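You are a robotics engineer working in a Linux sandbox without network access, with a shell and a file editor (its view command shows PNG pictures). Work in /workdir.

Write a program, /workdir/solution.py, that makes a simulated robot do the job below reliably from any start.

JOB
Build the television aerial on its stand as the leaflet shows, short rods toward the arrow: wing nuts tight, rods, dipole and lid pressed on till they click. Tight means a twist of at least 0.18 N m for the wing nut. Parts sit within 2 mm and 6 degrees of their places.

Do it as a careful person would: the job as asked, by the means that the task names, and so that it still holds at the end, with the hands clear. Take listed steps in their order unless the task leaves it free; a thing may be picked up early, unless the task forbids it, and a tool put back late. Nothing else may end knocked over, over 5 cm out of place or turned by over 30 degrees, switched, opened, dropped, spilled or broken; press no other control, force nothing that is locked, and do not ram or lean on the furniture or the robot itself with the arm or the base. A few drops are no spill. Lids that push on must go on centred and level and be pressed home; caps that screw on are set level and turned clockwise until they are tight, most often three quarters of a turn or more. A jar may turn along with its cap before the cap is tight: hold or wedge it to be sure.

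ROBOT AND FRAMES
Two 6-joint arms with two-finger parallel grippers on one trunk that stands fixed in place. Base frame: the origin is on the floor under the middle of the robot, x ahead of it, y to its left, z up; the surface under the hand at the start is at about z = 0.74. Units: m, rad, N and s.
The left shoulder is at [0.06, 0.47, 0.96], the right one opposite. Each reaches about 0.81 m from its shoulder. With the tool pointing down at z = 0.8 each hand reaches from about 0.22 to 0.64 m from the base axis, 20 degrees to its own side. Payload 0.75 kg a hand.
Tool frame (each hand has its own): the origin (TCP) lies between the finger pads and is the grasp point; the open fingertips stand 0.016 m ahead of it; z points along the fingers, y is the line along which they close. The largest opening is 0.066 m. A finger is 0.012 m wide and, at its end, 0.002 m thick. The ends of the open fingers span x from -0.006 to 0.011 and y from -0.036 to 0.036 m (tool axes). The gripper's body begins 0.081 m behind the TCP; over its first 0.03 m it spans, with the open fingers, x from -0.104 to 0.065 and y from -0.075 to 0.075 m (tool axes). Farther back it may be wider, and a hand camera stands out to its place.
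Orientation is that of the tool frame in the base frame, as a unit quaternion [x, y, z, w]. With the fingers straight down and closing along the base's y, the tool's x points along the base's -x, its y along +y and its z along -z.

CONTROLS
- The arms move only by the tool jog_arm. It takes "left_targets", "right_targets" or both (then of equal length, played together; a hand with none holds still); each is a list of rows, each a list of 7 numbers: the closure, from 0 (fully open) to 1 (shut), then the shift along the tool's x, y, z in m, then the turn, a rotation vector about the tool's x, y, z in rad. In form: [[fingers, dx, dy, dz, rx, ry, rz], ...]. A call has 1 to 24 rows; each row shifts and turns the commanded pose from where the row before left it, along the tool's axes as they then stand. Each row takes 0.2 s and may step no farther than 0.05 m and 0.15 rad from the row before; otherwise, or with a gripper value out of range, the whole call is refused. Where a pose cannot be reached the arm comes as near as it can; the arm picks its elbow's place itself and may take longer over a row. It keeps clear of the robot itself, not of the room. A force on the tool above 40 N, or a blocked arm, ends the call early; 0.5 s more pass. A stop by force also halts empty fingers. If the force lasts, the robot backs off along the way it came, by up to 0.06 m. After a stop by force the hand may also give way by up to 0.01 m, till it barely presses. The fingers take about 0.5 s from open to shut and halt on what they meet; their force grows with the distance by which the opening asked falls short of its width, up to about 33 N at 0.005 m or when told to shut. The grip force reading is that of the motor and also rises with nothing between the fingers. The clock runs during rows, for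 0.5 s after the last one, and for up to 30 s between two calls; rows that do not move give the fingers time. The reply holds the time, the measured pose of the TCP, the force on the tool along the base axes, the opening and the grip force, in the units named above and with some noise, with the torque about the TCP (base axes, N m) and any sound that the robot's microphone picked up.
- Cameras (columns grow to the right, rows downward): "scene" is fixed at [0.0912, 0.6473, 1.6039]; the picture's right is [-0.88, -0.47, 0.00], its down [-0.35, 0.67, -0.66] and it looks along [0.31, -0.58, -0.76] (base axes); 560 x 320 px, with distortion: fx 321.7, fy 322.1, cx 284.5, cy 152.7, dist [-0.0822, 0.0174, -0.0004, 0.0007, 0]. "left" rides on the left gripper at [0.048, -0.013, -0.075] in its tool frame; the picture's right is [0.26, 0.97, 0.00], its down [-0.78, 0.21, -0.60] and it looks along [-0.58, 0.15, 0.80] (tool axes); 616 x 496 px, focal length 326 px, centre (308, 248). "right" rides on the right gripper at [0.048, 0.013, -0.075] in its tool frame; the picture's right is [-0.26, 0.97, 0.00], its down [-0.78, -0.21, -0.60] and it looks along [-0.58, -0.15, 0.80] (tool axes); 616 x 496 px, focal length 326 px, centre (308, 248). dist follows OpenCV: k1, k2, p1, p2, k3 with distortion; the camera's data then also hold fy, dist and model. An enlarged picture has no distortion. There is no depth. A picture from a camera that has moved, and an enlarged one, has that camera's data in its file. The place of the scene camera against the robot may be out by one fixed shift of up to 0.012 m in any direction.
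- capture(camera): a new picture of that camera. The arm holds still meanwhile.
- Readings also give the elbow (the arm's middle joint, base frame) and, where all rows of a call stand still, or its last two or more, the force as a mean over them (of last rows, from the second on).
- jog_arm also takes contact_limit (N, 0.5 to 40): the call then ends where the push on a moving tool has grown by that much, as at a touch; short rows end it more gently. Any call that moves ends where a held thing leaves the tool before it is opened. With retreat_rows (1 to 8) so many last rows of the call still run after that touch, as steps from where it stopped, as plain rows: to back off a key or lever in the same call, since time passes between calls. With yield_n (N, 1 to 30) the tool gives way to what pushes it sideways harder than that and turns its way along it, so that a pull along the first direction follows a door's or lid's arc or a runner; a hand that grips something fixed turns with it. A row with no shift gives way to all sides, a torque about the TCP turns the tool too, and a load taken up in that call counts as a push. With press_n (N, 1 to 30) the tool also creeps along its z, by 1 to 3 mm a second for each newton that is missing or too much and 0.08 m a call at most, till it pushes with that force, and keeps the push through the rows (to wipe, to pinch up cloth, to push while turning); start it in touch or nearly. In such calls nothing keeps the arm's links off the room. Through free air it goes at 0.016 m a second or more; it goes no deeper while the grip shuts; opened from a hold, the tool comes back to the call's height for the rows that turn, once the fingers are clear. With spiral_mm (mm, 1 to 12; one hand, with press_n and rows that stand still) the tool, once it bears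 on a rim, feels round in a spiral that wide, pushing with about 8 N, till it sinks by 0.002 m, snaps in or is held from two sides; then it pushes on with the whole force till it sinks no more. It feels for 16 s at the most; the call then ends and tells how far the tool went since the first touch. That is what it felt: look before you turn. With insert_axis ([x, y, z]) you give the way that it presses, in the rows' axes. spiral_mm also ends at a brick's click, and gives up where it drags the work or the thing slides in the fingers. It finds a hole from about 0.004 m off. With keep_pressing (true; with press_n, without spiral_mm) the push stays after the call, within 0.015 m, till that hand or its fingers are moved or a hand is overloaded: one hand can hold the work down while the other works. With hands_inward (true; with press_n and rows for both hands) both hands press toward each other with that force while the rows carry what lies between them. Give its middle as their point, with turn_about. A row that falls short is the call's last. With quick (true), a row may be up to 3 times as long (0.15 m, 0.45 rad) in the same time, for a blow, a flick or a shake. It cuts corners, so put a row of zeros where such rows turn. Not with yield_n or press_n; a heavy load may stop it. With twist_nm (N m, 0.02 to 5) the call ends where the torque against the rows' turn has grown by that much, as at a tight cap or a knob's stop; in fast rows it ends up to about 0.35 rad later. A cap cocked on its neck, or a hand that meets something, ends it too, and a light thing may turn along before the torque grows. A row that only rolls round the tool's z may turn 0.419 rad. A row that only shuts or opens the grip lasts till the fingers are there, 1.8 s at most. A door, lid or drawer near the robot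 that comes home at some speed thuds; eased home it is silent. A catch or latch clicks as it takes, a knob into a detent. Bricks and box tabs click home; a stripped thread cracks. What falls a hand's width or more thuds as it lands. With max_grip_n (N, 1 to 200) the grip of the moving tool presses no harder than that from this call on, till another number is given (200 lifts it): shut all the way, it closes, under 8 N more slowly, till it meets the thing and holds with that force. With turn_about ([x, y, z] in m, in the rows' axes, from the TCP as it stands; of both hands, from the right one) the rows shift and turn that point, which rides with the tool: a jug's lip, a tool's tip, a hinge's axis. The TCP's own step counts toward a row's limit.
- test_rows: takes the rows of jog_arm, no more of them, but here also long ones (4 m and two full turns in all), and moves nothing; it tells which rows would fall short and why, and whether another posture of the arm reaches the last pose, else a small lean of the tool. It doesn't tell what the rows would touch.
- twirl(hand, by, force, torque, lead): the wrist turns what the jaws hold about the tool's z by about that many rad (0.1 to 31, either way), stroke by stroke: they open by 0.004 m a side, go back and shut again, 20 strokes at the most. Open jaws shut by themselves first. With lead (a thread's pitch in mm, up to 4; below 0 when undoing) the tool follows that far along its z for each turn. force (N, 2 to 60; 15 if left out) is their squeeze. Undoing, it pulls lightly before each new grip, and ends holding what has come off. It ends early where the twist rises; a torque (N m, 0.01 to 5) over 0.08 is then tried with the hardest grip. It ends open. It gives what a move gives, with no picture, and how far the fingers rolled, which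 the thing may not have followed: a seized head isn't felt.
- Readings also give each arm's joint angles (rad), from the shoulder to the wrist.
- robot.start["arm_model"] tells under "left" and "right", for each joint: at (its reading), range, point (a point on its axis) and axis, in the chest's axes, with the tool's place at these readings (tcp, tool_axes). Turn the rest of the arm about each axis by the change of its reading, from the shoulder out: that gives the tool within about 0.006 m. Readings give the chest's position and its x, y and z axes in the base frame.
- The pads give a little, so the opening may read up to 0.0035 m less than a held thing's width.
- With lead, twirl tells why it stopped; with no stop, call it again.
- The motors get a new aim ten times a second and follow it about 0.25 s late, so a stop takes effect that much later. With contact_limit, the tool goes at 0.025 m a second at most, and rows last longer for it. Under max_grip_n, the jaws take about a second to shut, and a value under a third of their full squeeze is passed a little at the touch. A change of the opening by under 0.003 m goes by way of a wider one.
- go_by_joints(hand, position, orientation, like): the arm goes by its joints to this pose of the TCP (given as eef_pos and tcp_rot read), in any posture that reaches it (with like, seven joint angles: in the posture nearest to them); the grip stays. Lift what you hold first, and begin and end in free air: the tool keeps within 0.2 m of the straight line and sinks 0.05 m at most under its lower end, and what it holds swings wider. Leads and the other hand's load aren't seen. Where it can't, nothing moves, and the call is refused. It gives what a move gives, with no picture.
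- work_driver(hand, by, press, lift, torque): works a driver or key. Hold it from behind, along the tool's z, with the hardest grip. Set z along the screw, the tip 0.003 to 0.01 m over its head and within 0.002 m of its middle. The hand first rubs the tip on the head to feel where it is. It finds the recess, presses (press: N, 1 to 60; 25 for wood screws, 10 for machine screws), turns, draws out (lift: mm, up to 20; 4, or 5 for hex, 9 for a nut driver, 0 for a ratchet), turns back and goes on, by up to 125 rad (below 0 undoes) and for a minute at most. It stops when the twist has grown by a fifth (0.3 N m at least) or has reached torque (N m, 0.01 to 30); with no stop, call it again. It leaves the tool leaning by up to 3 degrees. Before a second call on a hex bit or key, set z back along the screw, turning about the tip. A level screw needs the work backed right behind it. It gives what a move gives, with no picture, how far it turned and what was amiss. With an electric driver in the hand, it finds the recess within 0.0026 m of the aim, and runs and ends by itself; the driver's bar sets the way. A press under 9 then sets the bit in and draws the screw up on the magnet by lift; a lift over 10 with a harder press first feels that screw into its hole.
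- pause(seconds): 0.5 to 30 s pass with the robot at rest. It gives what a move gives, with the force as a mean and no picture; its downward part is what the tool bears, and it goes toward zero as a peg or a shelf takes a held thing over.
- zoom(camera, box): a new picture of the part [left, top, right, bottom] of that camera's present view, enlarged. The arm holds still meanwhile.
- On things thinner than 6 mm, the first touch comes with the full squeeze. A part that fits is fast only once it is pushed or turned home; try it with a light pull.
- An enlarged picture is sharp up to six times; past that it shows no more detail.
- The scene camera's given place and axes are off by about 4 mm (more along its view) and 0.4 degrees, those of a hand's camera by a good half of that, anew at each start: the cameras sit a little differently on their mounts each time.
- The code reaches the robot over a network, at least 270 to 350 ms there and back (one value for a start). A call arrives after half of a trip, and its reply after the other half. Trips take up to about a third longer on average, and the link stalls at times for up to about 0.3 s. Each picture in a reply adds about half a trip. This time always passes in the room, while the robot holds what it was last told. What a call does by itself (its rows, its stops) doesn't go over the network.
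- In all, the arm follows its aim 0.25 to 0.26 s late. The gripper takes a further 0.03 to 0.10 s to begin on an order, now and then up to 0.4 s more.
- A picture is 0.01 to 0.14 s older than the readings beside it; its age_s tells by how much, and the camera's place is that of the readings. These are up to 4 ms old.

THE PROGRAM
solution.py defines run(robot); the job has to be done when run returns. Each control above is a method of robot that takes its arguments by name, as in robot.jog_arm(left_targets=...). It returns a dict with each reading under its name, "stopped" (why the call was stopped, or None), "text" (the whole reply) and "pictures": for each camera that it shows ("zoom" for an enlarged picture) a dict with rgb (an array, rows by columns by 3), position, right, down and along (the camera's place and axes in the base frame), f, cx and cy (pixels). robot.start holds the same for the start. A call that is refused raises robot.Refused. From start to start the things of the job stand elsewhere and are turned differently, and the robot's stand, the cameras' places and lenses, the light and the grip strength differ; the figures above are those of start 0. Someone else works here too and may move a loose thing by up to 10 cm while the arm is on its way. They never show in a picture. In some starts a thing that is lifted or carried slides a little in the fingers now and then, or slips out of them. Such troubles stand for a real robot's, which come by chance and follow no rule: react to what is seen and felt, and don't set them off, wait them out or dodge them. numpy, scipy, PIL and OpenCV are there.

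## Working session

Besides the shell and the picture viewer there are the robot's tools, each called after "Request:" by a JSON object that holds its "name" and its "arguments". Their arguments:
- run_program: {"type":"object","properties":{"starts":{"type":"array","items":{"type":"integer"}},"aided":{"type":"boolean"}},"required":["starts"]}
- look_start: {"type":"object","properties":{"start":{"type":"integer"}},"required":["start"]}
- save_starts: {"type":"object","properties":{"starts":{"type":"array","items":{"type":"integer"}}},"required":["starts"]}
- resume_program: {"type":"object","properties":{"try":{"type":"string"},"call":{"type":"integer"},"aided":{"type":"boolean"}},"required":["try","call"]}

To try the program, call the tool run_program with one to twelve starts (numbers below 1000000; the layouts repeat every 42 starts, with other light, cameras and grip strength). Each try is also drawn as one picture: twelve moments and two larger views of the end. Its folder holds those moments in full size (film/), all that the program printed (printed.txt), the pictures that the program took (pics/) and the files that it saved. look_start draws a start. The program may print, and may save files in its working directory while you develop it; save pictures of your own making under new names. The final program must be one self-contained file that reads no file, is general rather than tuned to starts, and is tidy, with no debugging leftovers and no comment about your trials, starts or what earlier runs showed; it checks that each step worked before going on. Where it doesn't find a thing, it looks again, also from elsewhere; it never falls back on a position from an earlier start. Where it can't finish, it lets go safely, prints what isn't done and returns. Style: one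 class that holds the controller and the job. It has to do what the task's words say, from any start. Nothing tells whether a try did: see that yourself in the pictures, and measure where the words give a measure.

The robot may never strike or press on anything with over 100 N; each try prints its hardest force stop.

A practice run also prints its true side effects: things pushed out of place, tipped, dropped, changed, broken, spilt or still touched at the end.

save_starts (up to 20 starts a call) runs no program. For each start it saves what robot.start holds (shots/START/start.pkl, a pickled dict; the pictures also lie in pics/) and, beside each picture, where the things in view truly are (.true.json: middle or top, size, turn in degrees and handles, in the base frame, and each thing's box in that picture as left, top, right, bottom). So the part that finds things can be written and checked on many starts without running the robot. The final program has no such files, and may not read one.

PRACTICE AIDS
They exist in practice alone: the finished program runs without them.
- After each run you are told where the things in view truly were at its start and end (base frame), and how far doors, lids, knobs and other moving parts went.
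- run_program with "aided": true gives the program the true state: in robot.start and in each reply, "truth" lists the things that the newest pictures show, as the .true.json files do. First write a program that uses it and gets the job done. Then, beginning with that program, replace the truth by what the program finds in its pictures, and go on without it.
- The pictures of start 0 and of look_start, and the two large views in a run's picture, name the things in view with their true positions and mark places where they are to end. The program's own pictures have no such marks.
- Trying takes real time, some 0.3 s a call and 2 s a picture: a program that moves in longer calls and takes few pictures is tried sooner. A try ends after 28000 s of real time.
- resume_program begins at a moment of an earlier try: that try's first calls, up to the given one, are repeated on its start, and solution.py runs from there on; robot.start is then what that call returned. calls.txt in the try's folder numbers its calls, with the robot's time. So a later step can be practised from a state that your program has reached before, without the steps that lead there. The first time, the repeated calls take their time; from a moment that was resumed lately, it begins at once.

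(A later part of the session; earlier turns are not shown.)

```bash
cd /workdir && cat src/b_prim.py src/c_parts.py src/d_vision.py
```

```text
# ---------------------------------------------------------------- shapes (drawn in mm, kept in m)
AXES = {'z': np.eye(3), 'y': np.eye(3)[:, [0, 2, 1]], 'x': np.eye(3)[:, [1, 2, 0]]}


def edge(a, b, n1, n2, r=0.0, w=1.0, vague=0.12):
    """An edge from a to b between faces with these normals: its rounding, its weight and how vaguely pictures show it."""
    return np.concatenate([np.multiply(a, 1e-3), np.multiply(b, 1e-3), n1, n2, [r * 1e-3, w, vague * 1e-3]])


def prism(poly, lo, hi, axis='z', r=0.0, w=1.0):
    """A convex outline drawn out along an axis, with its edges rounded by r."""
    M, P = AXES[axis], np.array(poly, float)
    D = np.roll(P, -1, 0) - P
    N = np.c_[D[:, 1], -D[:, 0]] / np.linalg.norm(D, axis=1)[:, None]
    N *= np.sign(N[0] @ (P[0] - P.mean(0)))
    B = np.roll(N, 1, 0)
    Q = P - r * (N + B) / (1 + (N * B).sum(1))[:, None]
    at, ez, edges = (lambda p, z: M @ [p[0], p[1], z]), M[:, 2], []
    for i in range(len(P)):
        j, n = (i + 1) % len(P), at(N[i], 0)
        edges += [edge(at(Q[i], lo + r), at(Q[j], lo + r), n, -ez, r, w), edge(at(Q[i], hi - r), at(Q[j], hi - r), n, ez, r, w),
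                  edge(at(Q[i], lo + r), at(Q[i], hi - r), n, at(B[i], 0), r, w)]
    planes = [np.append(at(n, 0), n @ p * 1e-3) for n, p in zip(N, P)] + [np.append(ez, hi * 1e-3), np.append(-ez, -lo * 1e-3)]
    corners = np.array([at(p, z) for p in P for z in (lo, hi)]) * 1e-3
    return [Rec(edges=edges if w else [], planes=np.array(planes), corners=corners, slack=0.45e-3 * r + 1e-4)]


def box(x0, x1, y0, y1, z0, z1, r=0.0, w=1.0):
    return prism([(x0, y0), (x1, y0), (x1, y1), (x0, y1)], z0, z1, 'z', r, w)


def loft(low, high, w=1.0):
    """The solid between two level rectangles, each given as x0, x1, y0, y1, z."""
    A, B = [np.array([[x0, y0, z], [x1, y0, z], [x1, y1, z], [x0, y1, z]], float) for x0, x1, y0, y1, z in (low, high)]
    middle = (A.mean(0) + B.mean(0)) / 2
    outward = lambda n, p: unit(n) * np.sign(n @ (p - middle))
    N = [outward(np.cross(A[(i + 1) % 4] - A[i], B[i] - A[i]), A[i]) for i in range(4)]
    ez, edges = outward(np.array([0, 0, 1.0]), B[0]), []
    for i in range(4):
        j = (i + 1) % 4
        edges += [edge(A[i], A[j], N[i], -ez, 0, w), edge(B[i], B[j], N[i], ez, 0, w), edge(A[i], B[i], N[i], N[i - 1], 0, w)]
    planes = [np.append(n, n @ p * 1e-3) for n, p in zip(N + [ez, -ez], list(A) + [B[0], A[0]])]
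    return [Rec(edges=edges if w else [], planes=np.array(planes), corners=np.vstack([A, B]) * 1e-3, slack=1e-4)]


def spokes(axis, n):
    u = unit(np.cross(axis, [0.8, 0.6, 0] if abs(axis[2]) > 0.5 else [0, 0, 1]))
    a = np.arange(n + 1) * 2 * np.pi / n
    return np.outer(np.cos(a), u) + np.outer(np.sin(a), np.cross(axis, u))


def ring(centre, radius, axis=(0, 0, 1), w=1.0, rim=False):
    """A circle on a face, or (rim) the end of a cylinder."""
    axis = np.array(axis, float)
    S = spokes(axis, 16)
    edges = [edge(centre + 1.013 * radius * a, centre + 1.013 * radius * b, axis, unit(a + b) if rim else axis, 0, w) for a, b in zip(S, S[1:])]
    return [Rec(edges=edges, planes=None)]


def tube(a, b, radius, w=1.0, ends=(1, 1), vague=0.12):
    a, b = np.array(a, float), np.array(b, float)
    d, zero = unit(b - a), np.zeros(3)
    S = spokes(d, 8)[:8]
    planes = [np.append(s, (s @ a + radius) * 1e-3) for s in S] + [np.append(d, d @ b * 1e-3), np.append(-d, -d @ a * 1e-3)]
    out = [Rec(edges=[edge(p, q, zero, zero, radius, w, vague) for p, q in ((a, b), (b, a))], planes=np.array(planes),
               corners=np.vstack([a + radius * S, b + radius * S]) * 1e-3, slack=0.1e-3 * radius + 1e-4)]
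    for p, n, weight in ((a, -d, ends[0]), (b, d, ends[1])):
        if weight:
            out += ring(p, radius, n, w * weight, True)
    return out


def outline(points, normal=(0, 0, 1), w=1.0):
    return [Rec(edges=[edge(a, b, normal, normal, 0, w) for a, b in zip(points, points[1:] + points[:1])], planes=None)]


def assemble(pieces):
    solids = [p for p in pieces if p.planes is not None]
    planes = np.zeros((len(solids), max([len(p.planes) for p in solids] + [1]), 4))
    planes[..., 3] = 1.0
    for row, p in zip(planes, solids):
        row[:len(p.planes)] = p.planes - [0, 0, 0, p.slack]
    return Rec(edges=np.array([e for p in pieces for e in p.edges]).reshape(-1, 15), planes=planes, solids=solids,
               corners=np.vstack([p.corners for p in solids]))


def legs(length, height):
    """The two legs of a clip, which straddle the boom."""
    return [p for s in (-1, 1) for p in prism([(s * 11.1, 0), (s * 9.7, 0), (s * 7.9, 1.6), (s * 7.9, height), (s * 11.1, height)],
                                              -length, length, 'x', w=0.6)]


def stud(x, foot, top):
    return tube((x, 0, foot), (x, 0, top - 1), 2.8, ends=(0.5, 0)) + ring((x, 0, top), 2.0, rim=True)


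def rod_shape(half):
    return (box(-7, 7, -11.1, 11.1, 9.1, 23, 1.3, w=2) + legs(7, 9.1)
            + [p for s in (-1, 1) for p in tube((0, s * 11.1, 16), (0, s * half, 16), 4.7, ends=(1, 2), vague=1.2)])


def stand_shape():
    arrow = [(89.6, -9.2), (124.6, -9.2), (124.6, -22.4), (155, 0), (124.6, 22.4), (124.6, 9.2), (89.6, 9.2)]
    return (box(-170, 170, -42.5, 42.5, 0, 8.5, 2) + tube((-10.1, 0, 8.5), (-10.1, 0, 79.8), 12.4, ends=(0.5, 0))
            + box(-50.2, 30, -13.3, 13.3, 79.8, 85.8, 1.8) + stud(-35.1, 85.8, 112) + stud(14.9, 85.8, 112)
            + outline([(x, y, 8.6) for x, y in arrow]))


def boom_shape(sides=1.0):
    holes = [ring((x, 0, 15), 3.35 if abs(x) == 25 else 2.37, w=3) for x in (-125, -68, -25, 25, 70, 125, 180, 235, 290)]
    ends = [outline([(x, -7.5, 15), (x, 7.5, 15)]) for x in (-279.5, 305.5)] if sides < 1 else []
    return box(-279.5, 305.5, -7.5, 7.5, 0, 15, w=sides) + stud(-265, 15, 28) + sum(holes + ends, [])


def clamp_shape():
    return (box(-38, 38, -11, 11, 9, 12) + box(-38, 38, -11, -7.9, 0, 9) + box(-38, 38, 7.9, 11, 0, 9)
            + ring((25, 0, 12), 3.5) + ring((-25, 0, 12), 3.5))


def nut_shape():
    wing = [(5.3, 0), (12.25, 4.5), (16, 12.2), (14.5, 19), (9.35, 19), (5.3, 9.5)]
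    return (tube((0, 0, 0), (0, 0, 9), 7.26) + ring((0, 0, 9), 3.3) + ring((0, 0, 0), 3.3, (0, 0, -1))
            + [p for s in (-1, 1) for p in prism([(s * x, z) for x, z in wing], -1.5, 1.5, 'y')])


def bracket_shape():
    pieces = box(-24.6, 25.4, -7.4, 7.4, 9.5, 13) + ring((-44.5, 0, 13), 3.5, w=2)
    for x0, x1 in ((-55.5, -24.6), (25.4, 43.3)):
        pieces += box(x0, x1, -11, 11, 9.5, 13) + box(x0, x1, -11, -8.1, 0, 9.5) + box(x0, x1, 8.1, 11, 0, 9.5)
    for x, top in STEPS:
        pieces += box(x - 12, x + 12, -7.4, 7.4, top - 12, top) + ring((x, 0, top), 2.4, w=2)
        if top > 25:
            pieces += box(x - 12, x - 7, -7, 7, 13, top - 12)
    return pieces


def dipole_shape():
    pieces = (box(-22.3, 22.3, -27, 27, 14.8, 22, 2.7) + box(-18.5, 18.5, -23.5, 23.5, 22, 28) + legs(20, 14.8)
              + outline([(14.5, 19.5, 28), (-14.5, 19.5, 28), (-14.5, -19.5, 28), (14.5, -19.5, 28)]))
    for s in (-1, 1):
        bow = [(16.45 * np.cos(a), s * (108 + 16.45 * np.sin(a)), 17.25) for a in np.linspace(0, np.pi, 5)]
        path = [(16.45, s * 27, 17.25)] + bow + [(-16.45, s * 27, 17.25)]
        for a, b in zip(path, path[1:]):
            pieces += tube(a, b, 2.85, ends=(0, 0), vague=0.6)
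    return pieces


def balun_shape():
    return box(-14, 14, -19, 19, 0, 1.3) + box(-8, 8, -10.6, 10.6, -2, 20, 3.4) + ring((0, 14.2, 1.5), 3) + ring((0, -14.2, 1.5), 3)


def finger_shape(s, apart=0.0):
    """A finger in the tool's frame, on side s and that many mm from the middle."""
    tip, root, knuckle, carrier = [(x0, x1, s * (apart + y0), s * (apart + y1), z) for x0, x1, y0, y1, z in (
        (-1.5, 8.6, 0.2, 1.7, 15.7), (-17.5, 17.5, 4.5, 22.2, -30), (-27, 29, 3, 25, -42), (-33, 29, 4, 25, -62))]
    return loft(tip, root) + loft(root, knuckle, w=0) + loft(knuckle, carrier, w=0)


STEPS = ((-4.5, 25), (19.5, 59), (43.4, 93))
ROD_LENGTHS = {'reflector': 139, 'red': 84, 'yellow': 74, 'green': 64}
SHAPES = {kind: assemble(pieces) for kind, pieces in {
    'stand': stand_shape(), 'boom': boom_shape(), 'clamp': clamp_shape(), 'nut': nut_shape(), 'bracket': bracket_shape(),
    'dipole': dipole_shape(), 'balun': balun_shape(), 'lid': box(-22, 22, -27, 27, 0, 24, 1),
    **{kind: rod_shape(half) for kind, half in ROD_LENGTHS.items()}}.items()}
FINGERS = {s: assemble(finger_shape(s)) for s in (-1, 1)}
TABLE, MAT, MAT_SIZE = 0.740, 0.747, np.array([0.36, 0.9])
MAT_SHAPE = assemble(box(-180, 180, -450, 450, -2, 0))
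SINGLE = ('stand', 'boom', 'clamp', 'bracket', 'dipole', 'balun', 'lid')


# ---------------------------------------------------------------- pictures (poses are in the camera's frame)
def make_view(picture):
    return Rec(rgb=picture['rgb'], f=picture['f'], c=np.array([picture['cx'], picture['cy']]) - 0.5,
               size=np.array(picture['rgb'].shape[1::-1]), slopes={}, maps={})


def project(view, p):
    return view.c + view.f * p[..., :2] / np.maximum(p[..., 2:], 1e-3)


def slopes(view, blur):
    if blur not in view.slopes:
        image = cv2.GaussianBlur((view.rgb.astype(np.float32) / 255) ** 0.7 * 255, (0, 0), blur)
        view.slopes[blur] = [cv2.Sobel(image, cv2.CV_32F, *d, scale=(blur + 0.5) / 8) for d in ((1, 0), (0, 1))]
    return view.slopes[blur]


def hidden(eye, points, shape):
    """Which points the shape hides from the eye, all in the shape's frame."""
    n, d = shape.planes[..., :3], shape.planes[..., 3]
    room = (d - n @ eye)[..., None].astype(np.float32)
    rate = n.astype(np.float32) @ (points - eye).T.astype(np.float32)
    t = room / np.where(np.abs(rate) < 1e-9, 1e-9, rate)
    enter = np.where(rate < -1e-9, t, 0).max(1)
    leave = np.where(rate >= -1e-9, t, 1).min(1)
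    return (enter < np.minimum(leave, 1)).any(0)


def edge_points(E, part, eye):
    """Points at the given parts of the edges E: place, direction, whether it faces the eye, whether it is on the outline."""
    t = E[:, 3:6] - E[:, :3]
    p = E[:, :3] + part[:, None] * t
    t /= np.linalg.norm(t, axis=1)[:, None]
    v = eye - p
    v /= np.linalg.norm(v, axis=1)[:, None]
    f1, f2, mid = (E[:, 6:9] * v).sum(1), (E[:, 9:12] * v).sum(1), E[:, 6:9] + E[:, 9:12]
    smooth = ~E[:, 6:9].any(1)
    rim = smooth | (f1 * f2 < 0)
    side = np.cross(t, v)
    side *= np.where((side * mid).sum(1) < 0, -1, 1)[:, None]
    out = np.where(rim[:, None], side, mid)
    out /= np.linalg.norm(out, axis=1)[:, None] + 1e-12
    return p + E[:, 12:13] * out, t, smooth | (np.maximum(f1, f2) > 0.06), rim


def samples(view, shape, C, blockers=(), count=300):
    """About count points on those edges of a shape that the view can show."""
    eye, E = inv(C)[:3, 3], shape.edges
    a, b = move(C, E[:, :3]), move(C, E[:, 3:6])
    along = a + np.linspace(0, 1, 25)[:, None, None] * (b - a)
    uv = project(view, along)
    inside = (along[..., 2] > 0.02) & (np.abs(uv - view.size / 2) < view.size / 2 + 20).all(2)
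    seen = (np.linalg.norm(np.diff(uv, axis=0), axis=2).clip(0, 200) * (inside[1:] | inside[:-1])).T
    run = np.cumsum((seen * np.maximum(E[:, 13:14], 1)).ravel())
    marks = np.arange(0.5, run[-1], max(run[-1] / (2.2 * count), 1.5))
    k = np.searchsorted(run, marks)
    before = np.r_[0, run][k]
    index, part = k // 24, (k % 24 + (marks - before) / (run[k] - before)) / 24
    p, t, keep, rim = edge_points(E[index], part, eye)
    q = move(C, p)
    keep &= (q[:, 2] > 0.02) & (np.abs(project(view, q) - view.size / 2) < view.size / 2 - 3).all(1)
    keep[keep] = ~hidden(eye, p[keep], shape)
    free = keep.sum()
    for other, U in blockers:
        D = inv(U) @ C
        keep[keep] = ~hidden(move(D, eye), move(D, p[keep]), other)
    sharp = rim | (E[index, 6:9] == E[index, 9:12]).all(1)
    weight = np.minimum(E[index, 13], 1) * np.where(sharp, 1.0, np.where(E[index, 12] > 0, 0.25, 0.6))
    return Rec(p=p[keep], t=t[keep], w=weight[keep], vague=E[index[keep], 14], share=keep.sum() / max(free, 1))


def overlapping(view, shape, C, bodies):
    """Those of the bodies that lie near a shape in the picture."""
    own = project(view, move(C, shape.corners))
    low, high = np.maximum(own.min(0) - 30, 0), np.minimum(own.max(0) + 30, view.size)
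    spans = [project(view, move(U, other.corners)) for other, U in bodies]
    return [body for body, uv in zip(bodies, spans) if (uv.max(0) > low).all() and (uv.min(0) < high).all()]


def image_edges(view, C, s):
    """Pixel places and normals of sampled edges, and how a nudge of the shape moves them along the normals."""
    q, t = move(C, s.p), s.t @ C[:3, :3].T
    d = t[:, :2] - q[:, :2] * (t[:, 2:] / q[:, 2:])
    n = np.c_[-d[:, 1], d[:, 0]] / (np.linalg.norm(d, axis=1)[:, None] + 1e-12)
    g = (np.c_[n, -(n * q[:, :2]).sum(1) / q[:, 2]] * (view.f / q[:, 2:])) @ C[:3, :3]
    return project(view, q), n, np.c_[g, np.cross(s.p, g)]


def crossings(view, uv, n, reach, blur):
    """The strongest picture edges across each point: distance along the normal, and strength from 0 to 1."""
    step = max(0.7 * blur, 0.6)
    k = np.arange(-np.ceil(reach / step) - 1, np.ceil(reach / step) + 2) * step
    x, y = [(uv[:, i:i + 1] + n[:, i:i + 1] * k).astype(np.float32) for i in (0, 1)]
    gx, gy = [cv2.remap(g, x, y, cv2.INTER_LINEAR, borderValue=0) for g in slopes(view, blur)]
    nx, ny = n[:, 0, None, None], n[:, 1, None, None]
    across, along = np.linalg.norm(gx * nx + gy * ny, axis=2), np.linalg.norm(gy * nx - gx * ny, axis=2)
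    left, mid, right = across[:, :-2], across[:, 1:-1], across[:, 2:]
    clean = np.maximum(mid - 1.5 * along[:, 1:-1] - 1.5, 0) * ((mid >= left) & (mid > right))
    place = k[1:-1] + step * 0.5 * (left - right) / np.minimum(left - 2 * mid + right, -1e-6)
    top = np.argsort(-clean, axis=1)[:, :4]
    clean = np.take_along_axis(clean, top, 1)
    return np.take_along_axis(place, top, 1).clip(-2 * reach, 2 * reach), clean / (clean + 7.0)


def fit(view, shape, C, prior, cover, reach, blockers=()):
    """Refines the pose C on the picture's edges, given a prior pose and its covariance."""
    info = np.linalg.inv(cover)
    for width in [w for w in (reach, reach / 2) if w > 3.5] + [3.0]:
        s = samples(view, shape, C, blockers)
        if len(s.p) < 12:
            return None
        uv, n, J = image_edges(view, C, s)
        D, strength = crossings(view, uv, n, width + 1, 0.8 if width < 6 else 1.5 if width < 16 else 3.0)
        W = s.w * min(1.0, 60 / s.w.sum())
        floor = np.hypot(0.5, s.vague * np.linalg.norm(J[:, :3], axis=1))
        x, away = np.zeros(6), offset(prior, C)
        for sigma in np.geomspace(width / 2, width / 5, 7):
            sigma = np.maximum(sigma, floor)
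            like = strength * np.exp(-0.5 * ((D - (J @ x)[:, None]) / sigma[:, None]) ** 2)
            share = like / (like.sum(1, keepdims=True) + 0.15) * (W / sigma ** 2)[:, None]
            H = J.T @ (share.sum(1)[:, None] * J)
            x = np.linalg.solve(H + info, J.T @ (share * D).sum(1) - info @ away)
        C = nudge(C, x)
    away = offset(prior, C)
    return Rec(C=C, H=H, away=away, score=float(like.max(1) @ W / W.sum()), odd=float(away @ info @ away), share=s.share)


def direction_maps(view, shrink):
    """Edge strength in eight directions on a coarser grid."""
    if shrink not in view.maps:
        gx, gy = slopes(view, 0.8 if shrink < 3 else 1.5)
        xx, xy, yy = (gx * gx).sum(2), (gx * gy).sum(2), (gy * gy).sum(2)
        size = np.maximum(np.sqrt(np.hypot(xx - yy, 2 * xy)) - 2.0, 0)
        size /= size + 8.0
        angle, maps = 0.5 * np.arctan2(2 * xy, xx - yy), []
        for k in range(8):
            m = np.maximum(np.cos(2 * (angle - np.float32(k * np.pi / 8))), 0)
            m = cv2.dilate(size * m * m * m, np.ones((shrink, shrink), np.uint8))
            m = cv2.resize(m, None, fx=1 / shrink, fy=1 / shrink, interpolation=cv2.INTER_AREA)
            maps.append(m - 0.6 * cv2.blur(m, (9, 9)))
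        view.maps[shrink] = np.array(maps)
    return view.maps[shrink]


def slide(view, shape, C, cells, shrink, blockers=()):
    """How well the shape's edges match at each shift in the picture, on a grid of shrink pixels."""
    s = samples(view, shape, C, blockers, 110)
    total = np.zeros((2 * cells + 1,) * 2, np.float32)
    if len(s.p) < 6:
        return total
    maps = direction_maps(view, shrink)
    uv, n, _ = image_edges(view, C, s)
    places = np.rint((uv + 0.5) / shrink - 0.5).astype(int)
    turns = np.rint(np.arctan2(n[:, 1], n[:, 0]) * 8 / np.pi).astype(int) % 8
    for (x, y), k, w in zip(places.tolist(), turns.tolist(), s.w.tolist()):
        patch = maps[k, max(y - cells, 0):y + cells + 1, max(x - cells, 0):x + cells + 1]
        top, left = max(cells - y, 0), max(cells - x, 0)
        total[top:top + patch.shape[0], left:left + patch.shape[1]] += w * patch
    return total / s.w.sum()


def peaks(score, count):
    y, x = np.nonzero((score >= cv2.dilate(score, np.ones((3, 3), np.uint8))) & (score > 0))
    return [(float(score[y[i], x[i]]), np.array([x[i], y[i]])) for i in np.argsort(-score[y, x])[:count]]


def search(view, shape, prior, cover, blockers=(), tries=4):
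    """The best fit of a shape anywhere within the covariance of its prior pose, or None."""
    blockers = overlapping(view, shape, prior, blockers)
    s = samples(view, shape, prior, blockers, 110)
    if len(s.p) < 10:
        return None
    J = image_edges(view, prior, s)[2]
    doubt = np.sqrt(np.percentile(((J @ cover) * J).sum(1), 90))
    starts = [prior]
    if doubt > 2.5 and tries:
        middle = s.p.mean(0)
        x, y, z = move(prior, middle)
        G = view.f / z * np.array([[1, 0, -x / z], [0, 1, -y / z]]) @ prior[:3, :3] @ adjoint(shift(*middle))[:3]
        shifts = G @ cover @ G.T + np.eye(2)
        gain = cover @ G.T @ np.linalg.inv(shifts)
        root = np.linalg.cholesky(cover - gain @ G @ cover + 1e-14 * np.eye(6))
        _, sizes, ways = np.linalg.svd(J @ root / np.sqrt(len(J)), full_matrices=False)
        shrink = 2 if doubt < 6 and sizes[1] < 1.5 else 3 if sizes[1] < 2.5 else 5
        cells = int(np.clip(3.2 * np.sqrt(np.linalg.eigvalsh(shifts)[1]) / shrink, 2, 50))
        grid = np.stack(np.meshgrid(*[np.arange(-cells, cells + 1.0) * shrink] * 2), -1)
        likely = np.exp(-0.02 * ((grid @ np.linalg.inv(shifts)) * grid).sum(2))
        steps, found = min(int(3.5 * sizes[0] / shrink), 9), []
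        for amount in np.linspace(-2.5, 2.5, 2 * steps + 1) if steps else [0.0]:
            bend = amount * root @ ways[0]
            score = slide(view, shape, nudge(prior, bend), cells, shrink, blockers) * likely * np.exp(-0.02 * amount ** 2)
            found += [(value, bend + gain @ grid[v, u]) for value, (u, v) in peaks(score.astype(np.float32), 3)]
        starts += [nudge(prior, x) for _, x in sorted(found, key=lambda item: -item[0])[:tries]]
    fits = [fit(view, shape, C, prior, cover, float(np.clip(2.5 * doubt, 4, 9)), blockers) for C in starts]
    return max(filter(None, fits), key=lambda f: f.score - 0.003 * f.odd, default=None)
```

```bash
cd /workdir && cat src/e_plan.py src/g_plan.py src/h_move.py
```

```text
# ---------------------------------------------------------------- room for the hand
BODY = assemble(box(-16, 26, -77, 77, -96, -70) + box(24, 68, -26, 26, -92, -66) + box(-35, 32, -30, 30, -215, -60)
                + box(-114, -33, -24, 24, -143, -98))
ROBOT = np.array([(x, y, 0.835) for x in (0.08, 0.13, 0.175) for y in np.arange(-0.7, 0.7, 0.01)]
                 + [(0.06 + 0.07 * np.cos(a), y + 0.07 * np.sin(a), z) for y in (-0.47, 0.47)
                    for a in np.arange(-2, 2.1, 0.25) for z in np.arange(0.85, 1.0, 0.015)])
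EASEL = np.array([(0.2 + 0.35 * z, y, z) for y in np.arange(-0.25, 0.25, 0.012) for z in np.arange(0, 0.24, 0.015)])
PARKED = np.array([-0.1, -0.15, 1.55, 0, 1.65, 0])


def surface_points(shape):
    """Points along the edges and across the faces of a shape's solids."""
    points = []
    for solid in shape.solids:
        on = np.abs(solid.corners @ solid.planes[:, :3].T - solid.planes[:, 3]) < 1e-6
        for (a, faces_a), (b, faces_b) in itertools.combinations(zip(solid.corners, on), 2):
            if (faces_a & faces_b).any():
                points.append(np.linspace(a, b, int(norm(a - b) / 0.004) + 2))
    points = np.vstack(points)
    return points[np.unique(np.round(points / 0.002), axis=0, return_index=True)[1]]


CLOUDS = {kind: surface_points(shape) for kind, shape in SHAPES.items()}


def distance(shape, points, far=0.03):
    """About how far the nearest of the points is from a shape, in its frame; far at the most."""
    low, high = shape.corners.min(0) - far, shape.corners.max(0) + far
    points = points[((points > low) & (points < high)).all(1)]
    return float((shape.planes[..., :3] @ points.T - shape.planes[..., 3:]).max(1).min(initial=far))


def lowest(shape, T):
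    return float((shape.corners @ T[2, :3]).min() + T[2, 3])


def fingertips_low(T, width):
    return min(lowest(FINGERS[s], T @ shift(y=s * width / 2)) for s in (-1, 1))


def hand_room(T, width, points):
    """The room that the hand has to spare among the points; the body needs more of it than the fingers."""
    p = move(inv(T), points)
    body = min(distance(BODY, p), lowest(BODY, T) - MAT)
    p[:, 1] = np.abs(p[:, 1]) - width / 2
    return min(distance(FINGERS[1], p) - 0.001, (body - 0.005) / 2)


def arm_room(hand, q, points):
    wrist, elbow = links(hand, q)[0][[4, 2], :3, 3]
    p = points[points[:, 2] > min(wrist[2], elbow[2]) - 0.07] - elbow
    along = wrist - elbow
    aside = p - np.outer(np.clip(p @ along / (along @ along), 0, 1), along)
    return float(np.linalg.norm(aside, axis=1).min(initial=1)) - 0.04


def lean(T):
    """How far the fingers are from pointing down."""
    return np.pi - tilt(T)


def strain(q, T):
    """How poor a posture is for fine work: a stretched arm, a leaning hand, joints near their ends."""
    if q is None or q[2] < 0.56 or lean(T) > 53 * DEG:
        return np.inf
    ends = np.maximum(0.3 - np.minimum(q - LOWEST, HIGHEST - q), 0)
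    return (max(1.1 - q[2], 0) / 0.3) ** 2 + (lean(T) / (35 * DEG)) ** 2 + 10 * float(ends @ ends) + 0.1 * q[3] ** 2


# ---------------------------------------------------------------- how the parts can be held, and where they go
def grips(point, width, yaw=0, fits=True, cost=0.0, pitches=range(-48, 49, 8), rolls=(0,), depth=5.0):
    """Ways to pinch a point of a part (mm and degrees), the fingertips at most depth below it. With those that fit, it can be mounted."""
    found = []
    for flip, pitch, roll in itertools.product((0, 180), pitches, rolls):
        R = tool_axes((yaw + flip) * DEG, pitch * DEG, roll * DEG)
        G = frame(R, np.array(point) * MM - R @ PAD)
        too_deep = (point[2] - depth) * MM - fingertips_low(G, width * MM) if fits else 0
        found.append(Rec(G=lifted(G, max(too_deep, 0)), width=width * MM, fits=fits, cost=cost))
    return found


ALL_ROUND = range(-180, 180, 15)
ROD_GRIPS = grips((0, 0, 18.5), 14, 90, depth=7) + [grip for y in (-24, 24) for grip in (
    grips((0, y, 16), 9.7, 90, cost=2.0, pitches=range(-32, 33, 16), rolls=(-15, 0, 15), depth=8)
    + grips((0, y, 16), 9.7, 90, False, 0.5, pitches=(-24, 0, 24), rolls=[r for r in ALL_ROUND if abs(r) > 15]))]
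GRIPS = {
    'boom': grips((8, 0, 8.5), 15, depth=6),
    'clamp': grips((0, 0, 7.5), 22) + grips((-29, 0, 7.5), 22, fits=False, cost=0.7) + grips((29, 0, 7.5), 22, fits=False, cost=0.7),
    'nut': grips((0, 0, 5), 14.5, depth=3.8) + grips((0, 0, 12), 32, 90, False, 0.5, ALL_ROUND),
    'bracket': grips((-4.5, 0, 21), 14.8) + grips((19.5, 0, 53), 14.8, cost=0.7),
    'dipole': grips((0, 0, 20), 44.6, 90, depth=3.5) + grips((0, 0, 20), 54, cost=0.5, depth=3.7),
    'balun': grips((0, 0, 15), 16, 90, depth=6) + grips((0, 0, 15), 21.2, depth=6),
    'lid': grips((0, 0, 14), 44, 90, depth=7) + grips((0, 0, 14), 54, cost=0.5, depth=7),
    **dict.fromkeys(ROD_LENGTHS, ROD_GRIPS)}
MIDDLES = {'stand': (0, 0, 10), 'boom': (13, 0, 7.5), 'clamp': (0, 0, 7.5), 'nut': (0, 0, 7), 'bracket': (8, 0, 34), 'dipole': (0, 0, 18), 'balun': (0, 0, 7),
           'lid': (0, 0, 15), **dict.fromkeys(ROD_LENGTHS, (0, 0, 15))}
SMALL = ('clamp', 'nut', 'balun', 'lid')
STROKE, DRIVE, CLEAR = np.pi + 0.65, 0.0115, 0.039


def resting(kind, R):
    """The pose into which a part falls when it is let go on a level surface (z = 0), turned by R."""
    corners = SHAPES[kind].corners - np.array(MIDDLES[kind]) * MM
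    tips = spokes(UP, 16)[:16]
    for size in (0.05, 0.01, 0.002):
        ways = np.array([np.eye(3)] + [turn(size * axis) for axis in tips])
        while k := np.argmax((ways[:, 2] @ R @ corners.T).min(1) - 1e-7 * (np.arange(17) > 0)):
            R = ways[k] @ R
    return grounded(kind, R)


def grounded(kind, R):
    return lifted(frame(R), -lowest(SHAPES[kind], frame(R)))


def righting(kind, G):
    """The most upright pose in which a part held so can be set down (on z = 0), and the pose into which it then falls."""
    excess = lean(G) - 46 * DEG
    if excess < 2.5 * DEG:
        return grounded(kind, np.eye(3)), grounded(kind, np.eye(3))
    R = turn(excess * unit(np.cross(G[:3, 2], -UP) + [1e-6, 0, 0]))
    return grounded(kind, R), resting(kind, R)


def leaflet_step(kind, on, x, z, first, turns=2, thread=0.0):
    """A part's seat (mm) on another, how far above it they first meet, in how many ways it can be turned there,
    and how far it is screwed down from there."""
    seats = [frame(rz(2 * np.pi * k / turns), (x * MM, 0, z * MM)) for k in range(turns)]
    return Rec(kind=kind, on=on, seats=seats, first=first * MM, thread=thread * MM, clicks=kind not in ('boom', 'clamp', 'bracket', 'nut'))


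LEAFLET = [leaflet_step(*entry) for entry in (
    ('boom', 'stand', -10.1, 85.8, 26.2, 1), ('clamp', 'boom', 0, 6, 11.2),
    ('nut', 'boom', -25, 23.6, 2.6, 18, 5.6), ('nut', 'boom', 25, 23.6, 2.6, 18, 5.6),
    ('bracket', 'boom', -220.5, 5.5, 13, 1), ('nut', 'boom', -265, 25.4, 2.6, 18, 6.9),
    ('dipole', 'boom', -125, 0.2, 14.8), ('balun', 'dipole', 0, 22, 8), ('lid', 'dipole', 0, 22, 6),
    *[('reflector', 'bracket', x, top - 9.1, 9.1) for x, top in STEPS],
    *[(kind, 'boom', x, 5.9, 9.1) for kind, places in (('red', (-68, 70)), ('yellow', (125, 180)), ('green', (235, 290))) for x in places])]


def effort(hand, T):
    return strain(inverse(hand, T, 0.04), T)


def posture_cost(hand, T, width, points, rise=0.008):
    """How hard it is to work with the tool at T, to come to it along the fingers and to rise from it."""
    cost = effort(hand, T)
    if cost == np.inf or inverse(hand, lifted(T, rise), 0.02) is None or inverse(hand, backed(T, 0.05), 0.02) is None:
        return np.inf
    near = points[np.abs(points - backed(T, 0.06)[:3, 3]).max(1) < 0.17]
    room = np.inf
    for U in (T, backed(T, 0.02), backed(T, 0.045), lifted(T, rise)):
        room = min(room, hand_room(U, width, near))
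        if room < 0:
            return np.inf
    if arm_room(hand, inverse(hand, T), points) < 0.005:
        return np.inf
    return cost + 2 * max(1 - room / 0.003, 0)


def pick_option(hand, grip, kind, T, points, skews=((0, 0),)):
    """The best way to take a part that lies at T with this grip, the jaws twisted and tipped by one of the skews (degrees)."""
    plain, best = T @ grip.G, None
    if lean(plain) > 53 * DEG or norm(plain[:2, 3] - SHOULDER[hand][:2]) > 0.76:
        return None
    floor, own, pad = max(lowest(SHAPES[kind], T), TABLE), move(T, CLOUDS[kind]), move(plain, PAD)
    for twist, tip in skews:
        cost = grip.cost + abs(twist) / 12 + abs(tip) / 8
        tool = turned(turned(plain, tip * DEG * np.cross(plain[:3, 1], UP), pad), twist * DEG * UP, pad) if twist or tip else plain
        if cost + effort(hand, tool) >= (best.cost if best else np.inf):
            continue
        p = move(inv(tool), own)
        between = np.abs(p[(np.abs(p[:, 0] - PAD[0]) < 0.007) & (np.abs(p[:, 2] - 0.008) < 0.008), 1])
        width = max(grip.width, 2 * between.max(initial=0)) if twist or tip else grip.width
        for gap, more in ((0.007, 0), (0.011, 0.2), (0.004, 0.8)):
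            opening = min(width + 2 * gap, OPENING)
            higher = max(floor + 0.0012 - fingertips_low(tool, opening), 0)
            if higher < (0.005 if tip else 0.003):
                total = cost + more + posture_cost(hand, lifted(tool, higher), opening, np.vstack([points, own]))
                if total < (best.cost if best else np.inf):
                    best = Rec(cost=total, hand=hand, grip=grip, G=inv(T) @ lifted(tool, higher), opening=opening, skew=(twist, tip), stage=None)
                    break
    return best


def transfer_picks(kind, T, points, skewed=False):
    """All the ways to take a part that lies at T; the skewed ones meet a small part at a slant."""
    skews = list(itertools.product((0, 12, -12, 24, -24, 36, -36, 48, -48), (0, 8, -8, 16, -16, 24, -24)))[1:] if skewed else [(0, 0)]
    if kind in SMALL or not skewed:
        for grip in sorted(GRIPS[kind], key=lambda grip: lean(T @ grip.G)):
            yield from filter(None, (pick_option(hand, grip, kind, T, points, skews) for hand in HANDS))


def easiest_pick(kind, T, points):
    """The cost of the easiest way to take a part, or of the first that is easy enough."""
    least = np.inf
    for option in itertools.chain(transfer_picks(kind, T, points), transfer_picks(kind, T, points, True)):
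        least = min(least, option.cost)
        if least < 2:
            break
    return least


def seat_option(hand, G, width, step, fixture, points):
    """The cost and the seat that suit a part held so best."""
    ranked = sorted((effort(hand, fixture @ seat @ G), k) for k, seat in enumerate(step.seats))
    costs = [(posture_cost(hand, fixture @ step.seats[k] @ G, width + 0.007, points, step.first + 0.008), k)
             for cost, k in ranked[:4] if cost < np.inf]
    cost, k = min(costs, default=(np.inf, 0))
    return cost, step.seats[k]


def direct_way(kind, T, points, seatings):
    """The best pick of a part at T after which it can be mounted at once."""
    best = None
    for seating in seatings:
        if best and seating.cost + seating.grip.cost >= best.cost:
            break
        option = pick_option(seating.hand, seating.grip, kind, T, points, [(0, 0), (10, 0), (-10, 0)][:3 if kind in SMALL else 1])
        if option and (best is None or option.cost + seating.cost < best.cost):
            best = option
            best.cost += seating.cost
    return best


def rolled(T, angle):
    """The tool's pose when the middle of the fingers is on the axis of T and they are rolled about it."""
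    return T @ frame(rz(angle)) @ shift(x=-PAD[0])


def turning_way(hand, seat, points):
    """The best posture for spinning a nut down to its seat by rolling the wrist: the joints at the middle of a stroke."""
    near, best = points[np.abs(points - seat).max(1) < 0.25], None
    rolls = np.arange(-11, 12) * STROKE / 15
    for slant, bearing in [(0, 0)] + list(itertools.product(np.arange(5, 31, 5) * DEG, np.arange(12) * 30 * DEG)):
        R = rz(bearing) @ ry(slant) @ DOWN
        for higher in (0, 0.003):
            tips = max(0.002 + 0.023 * math.sin(slant), 0.004) + higher
            T = frame(R, seat + (tips + 0.003) * UP - 0.0127 * R[:, 2])
            q = inverse(hand, T, -0.2)
            if q is None:
                continue
            q[5] = 0
            T = forward(hand, q)
            cost = effort(hand, T) + (slant / 0.3) ** 2 + higher / 0.01
            if cost >= (best.cost if best else np.inf) or inverse(hand, backed(T, 0.04), 0.02) is None or arm_room(hand, q, points) < 0.005:
                continue
            rooms = np.array([hand_room(rolled(T, roll), CLEAR, near) for roll in rolls])
            for k in range(len(rolls) - 15):
                total, middle = cost + 3 * max(1 - rooms[k:k + 16].min() / 0.003, 0) ** 2, (rolls[k] + rolls[k + 15]) / 2
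                if total + 0.1 * abs(middle) < (best.cost if best else np.inf):
                    best = Rec(cost=total + 0.1 * abs(middle), hand=hand, T=T @ frame(rz(middle)), room=rooms[k:k + 16].min())
    return best

    # ---- planning
    def layout(self):
        """Each part's kind and pose."""
        return {name: (node.kind, self.pose(name)) for name, node in self.nodes.items() if node.kind}

    def obstacles(self, layout, without=None):
        return np.vstack([ROBOT] + [move(T, CLOUDS[kind]) for name, (kind, T) in layout.items() if name != without])

    def foresee(self, index, name):
        """The obstacles as they will be when a step's turn has come for a part, and the pose of what it goes on."""
        layout, used = self.layout(), {name, *self.mounted}
        del layout[name]
        for k in range(len(self.mounted), index):
            step = self.steps[k]
            other = step.kind if step.kind in SINGLE else k
            if other != name:
                layout[other] = (step.kind, layout[step.on][1] @ step.seats[0])
        return self.obstacles(layout), layout[self.steps[index].on][1]

    def seatings(self, step, fixture, points):
        """The hands and grips with which a step can be done, the best first."""
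        options = [Rec(hand=hand, grip=grip, cost=1.5 * seat_option(hand, grip.G, grip.width, step, fixture, points)[0])
                   for hand in HANDS for grip in GRIPS[step.kind] if grip.fits]
        return sorted([o for o in options if o.cost < np.inf], key=lambda o: o.cost + o.grip.cost)

    def free_spots(self, points):
        """Places on the mat, each with its distance to the nearest thing that stands there or hangs over it."""
        spots = move(self.pose('mat'), np.array([(x, y, 0) for x in np.arange(-0.15, 0.16, 0.025) for y in np.arange(-0.4, 0.41, 0.025)]))
        clear = cKDTree(points[:, :2]).query(spots[:, :2])[0]
        return spots[clear > 0.022], clear[clear > 0.022]

    def on_mat(self, kind, T):
        """Whether a part at T has its foot on the mat and keeps off the leaflet behind it."""
        corners = move(inv(self.pose('mat')) @ T, SHAPES[kind].corners)
        foot = corners[corners[:, 2] < corners[:, 2].min() + 0.002]
        return (np.abs(foot[:, :2]) < MAT_SIZE / 2 - 0.015).all() and np.abs(corners[:, 0]).max() < MAT_SIZE[0] / 2 + 0.01

    def staging(self, kind, hand, G, width, now, then, seatings):
        """Where to set a held part down so that it is easy to take up again, if possible straight for its step.

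        now and then are the obstacles at the two times."""
        held, lands = righting(kind, G)
        spots, clear = self.free_spots(np.vstack([now, then]))
        stretch = {h: (np.maximum(np.linalg.norm(spots[:, :2] - SHOULDER[h][:2], axis=1) - 0.5, 0) / 0.06) ** 2 for h in HANDS}
        anyhow = [Rec(hand=hand, grip=grip, cost=5.0) for grip in GRIPS[kind] if abs(lean(lands @ grip.G)) < 25 * DEG][:12]
        for takers in ([seatings[:12]] if seatings and tilt(lands) < 0.1 else []) + [anyhow]:
            rank = stretch[hand] + np.min([stretch[s.hand] for s in takers[:6]], 0) + np.maximum(0.06 - clear, 0) / 0.02
            found = []
            for k in np.argsort(rank)[:70]:
                near = [p[np.abs(p - spots[k]).max(1) < 0.32] for p in (now, then)]
                stages = [frame(rz(a), spots[k]) for a in heading(self.pose('mat')) + np.arange(12) * 30 * DEG]
                stages = [S for S in stages if self.on_mat(kind, S @ lands)]
                rough = [effort(hand, S @ held @ G) + min(s.cost + effort(s.hand, S @ lands @ s.grip.G) for s in takers) for S in stages]
                for cost, S in sorted(zip(rough, stages), key=lambda item: item[0])[:5]:
                    room = min(distance(SHAPES[kind], move(inv(S @ lands), p)) for p in near) if cost < np.inf else 0
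                    cost = posture_cost(hand, S @ held @ G, width + 0.008, near[0]) if room > 0.012 else np.inf
                    way = direct_way(kind, S @ lands, near[1], takers) if cost < np.inf else None
                    if way:
                        found.append(Rec(cost=cost + way.cost + (0.03 - room) / 0.01 + 0.3 * rank[k], T=S @ held, lands=S @ lands))
                        break
                if len(found) == 4:
                    break
            if found:
                return min(found, key=lambda o: o.cost)
        return None

    def staged_way(self, kind, T, now, then, seatings):
        """The best pick of a part at T for setting it down at a better place."""
        picks, found = list(transfer_picks(kind, T, now)), []
        picks = picks or list(transfer_picks(kind, T, now, skewed=True))
        for option in picks:
            held, lands = righting(kind, option.G)
            option.cost += 8 * tilt(lands) + 3 * tilt(inv(lands) @ held) + lean(held @ option.G)
        for option in sorted(picks, key=lambda o: o.cost)[:6]:
            stage = self.staging(kind, option.hand, option.G, option.grip.width, now, then, seatings)
            if stage:
                found.append(Rec(**{**vars(option), 'cost': option.cost + stage.cost + 3, 'stage': stage}))
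            if len(found) == 2:
                break
        return min(found, key=lambda o: o.cost, default=None)

    def best_way(self, step):
        """The part to take next for a step, and how: straight to its seat, or to a better place first."""
        layout = self.layout()
        names = [name for name, (kind, _) in layout.items() if kind == step.kind and name not in self.mounted]
        points = {name: self.obstacles(layout, name) for name in names}
        seatings = self.seatings(step, layout[step.on][1], points[names[0]] if len(names) == 1 else self.obstacles(layout))
        ways = {name: direct_way(step.kind, layout[name][1], points[name], seatings) for name in names}
        for name in sorted(names, key=lambda n: tilt(layout[n][1])):
            if min(way.cost if way else np.inf for way in ways.values()) > seatings[0].cost + 7 + 3 * self.transfers:
                staged = self.staged_way(step.kind, layout[name][1], points[name], points[name], seatings)
                ways[name] = min(filter(None, (ways[name], staged)), key=lambda way: way.cost, default=None)
        return min(((name, way) for name, way in ways.items() if way), key=lambda item: item[1].cost, default=(None, None))

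    def clearing(self, name, taken):
        """How to move a part aside now, if it will be hard to reach once the part that is to be taken has been mounted."""
        step, layout = self.steps[len(self.mounted)], self.layout()
        kind, T = layout[name]
        after = {**layout, taken: (step.kind, layout[step.on][1] @ step.seats[0])}
        if distance(SHAPES[step.kind], move(inv(after[taken][1]) @ T, CLOUDS[kind]), 0.2) >= 0.2:
            return None
        later = easiest_pick(kind, T, self.obstacles(after, name))
        now = self.obstacles(layout, name)
        if later < 3 or easiest_pick(kind, T, now) > min(later - 1, 20):
            return None
        index = max(k for k, s in enumerate(self.steps) if s.kind == kind)
        then, fixture = self.foresee(index, name)
        return self.staged_way(kind, T, now, then, self.seatings(self.steps[index], fixture, then))

    # ---- travelling
    def tool_at(self, hand, q):
        """Where the tool truly is when the joints read q."""
        arm = shift(*-SHOULDER[hand]) @ forward(hand, q + self.joint_errors(hand, q)[0])
        return self.nodes[hand + ' base'].T @ arm @ self.nodes[hand + ' wrist'].T @ self.nodes[hand].T

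    def load(self, hand):
        return next((name for name, node in self.nodes.items() if node.kind and node.parent == hand), None)

    def surroundings(self, hand):
        """Points on all that a travelling hand has to keep clear of."""
        other = links(OTHER[hand], self.q[OTHER[hand]])[0][[2, 4, 5], :3, 3]
        arm = (np.linspace(other[:-1], other[1:], 12).reshape(-1, 1, 3) + 0.07 * np.vstack([np.eye(3), -np.eye(3)])).reshape(-1, 3)
        return np.vstack([self.obstacles(self.layout(), self.load(hand)), move(self.pose('mat'), EASEL), arm])

    def clearance(self, hand, q, points):
        """The room around the hand, its load and the forearm at the joint readings q; 0.03 at the most."""
        T, load, width = self.tool_at(hand, q), self.load(hand), max(self.width(hand), OPENING * (1 - self.closure[hand]))
        bodies = [(BODY, T)] + [(FINGERS[s], T @ shift(y=s * width / 2)) for s in (-1, 1)]
        if load:
            bodies.append((SHAPES[self.nodes[load].kind], T @ self.nodes[load].T))
        rooms = [arm_room(hand, q, points), 0.03]
        for shape, U in bodies:
            corners = move(U, shape.corners)
            near = points[((points > corners.min(0) - 0.03) & (points < corners.max(0) + 0.03)).all(1)]
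            rooms += [distance(shape, move(inv(U), near)), corners[:, 2].min() - TABLE]
        return min(rooms)

    def above(self, hand, T, height):
        """Joint readings for the pose T raised to a height, and drawn in toward the shoulder as far as need be."""
        inward = unit(np.append(SHOULDER[hand][:2] - T[:2, 3], 0))
        for k in range(9):
            q = self.joints_for(hand, shift(*(0.02 * k * inward + max(height - T[2, 3], 0) * UP)) @ T, 0.02)
            if q is not None and q[2] > 0.6:
                return q
        return None

    def routes(self, hand, end):
        """Ways through the joints' space to the readings end, the shortest first."""
        S, E = self.pose(hand), self.tool_at(hand, end)
        yield [end]
        for height in (0.85, 0.9, 0.95, 1.0, 1.06):
            for out, back in ((0, 0), (0.05, 0), (0, 0.05), (0.05, 0.05)):
                first, last = backed(S, out), backed(E, back)
                stops = [self.joints_for(hand, first), self.above(hand, first, height), self.above(hand, last, height), self.joints_for(hand, last)]
                yield [q for q in stops if q is not None] + [end]
            near = [self.above(hand, frame(T[:3, :3], SHOULDER[hand] + (T[:3, 3] - SHOULDER[hand]) * [0.8, 0.8, 1]), height) for T in (S, E)]
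            yield [q for q in (self.above(hand, S, height), *near, self.above(hand, E, height)) if q is not None] + [end]

    def travel(self, hand, end, width=None):
        """Takes the hand through free air to the joint readings end, by a route with room to spare."""
        if end is None:
            raise RuntimeError('the place is out of reach')
        if width is not None:
            self.closure[hand] = 1 - width / OPENING
        points, load, best = self.surroundings(hand), self.load(hand), None
        span = np.abs(SHAPES[self.nodes[load].kind].corners).max() if load else 0
        ends = [self.clearance(hand, q, points) for q in (self.q[hand], end)]
        for stops in self.routes(hand, end):
            path, gone, last = [], [0.0], self.q[hand]
            for stop in stops:
                turns = np.abs(stop - last)
                sweep = turns @ [0.5, 0.55, 0.4, 0.1, 0.2, 0.03] + span * (turns[0] + turns[3:].sum())
                count = int(np.ceil(max(sweep / 0.045, turns[3:].sum() / 0.22 + turns[:3].sum() / 0.15) - 0.05))
                path += [last + (stop - last) * (k + 1) / count for k in range(count)]
                gone += [gone[-1] + sweep * (k + 1) / count for k in range(count)]
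                last = stop if count else last
            spare = 0.0
            for q, s in zip(path, gone[1:]):
                need = min(0.025, ends[0] - 0.002 + 0.12 * s, ends[1] - 0.002 + 0.12 * (gone[-1] - s))
                spare = min(spare, self.clearance(hand, q, points) - need)
                if best and spare <= best.spare:
                    break
            else:
                best = Rec(spare=spare, path=path or [end])
            if best.spare == 0:
                break
        log('travel', hand, len(best.path), 'spare', round(best.spare * 1e3), (np.array(ends) * 1e3).round())  # dev
        if best.spare < -0.018:
            raise RuntimeError('no free way for the hand')
        if not self.follow(hand, best.path, quick=True):
            raise RuntimeError('the hand was stopped on its way')

    def park(self, hand):
        q = PARKED
        if norm(self.q[hand] - q) > 0.2:
            self.travel(hand, q)

    def lookout(self, hand, point, reach, avoid=()):
        """Joint readings and their cost for a view of a point from about that far above, unlike the views to avoid."""
        options, points = [], self.surroundings(hand)
        for slant, bearing, spin in itertools.product((0, 0.25, 0.5, 0.75), np.arange(8) * np.pi / 4, np.arange(12) * np.pi / 6):
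            R = rz(bearing) @ ry(slant) @ rz(spin) @ DOWN
            if slant or not bearing:
                q = inverse(hand, frame(R @ rx(-0.2), point - reach * R[:, 2]) @ inv(self.lens[hand]), 0.1)
                if q is not None and q[2] > 0.7:
                    alike = sum(max(0, 1 - norm(R[:, 2] - d) / 0.5) for d in avoid)
                    options.append((4 * slant ** 2 + 0.15 * norm(q - self.q[hand]) + 0.15 * abs(q[3]) + 3 * alike, q, R[:, 2]))
        for cost, q, direction in sorted(options, key=lambda o: o[0])[:30]:
            if self.clearance(hand, q, points) > 0.025:
                return Rec(cost=cost, hand=hand, q=q, direction=direction)
        return None
```

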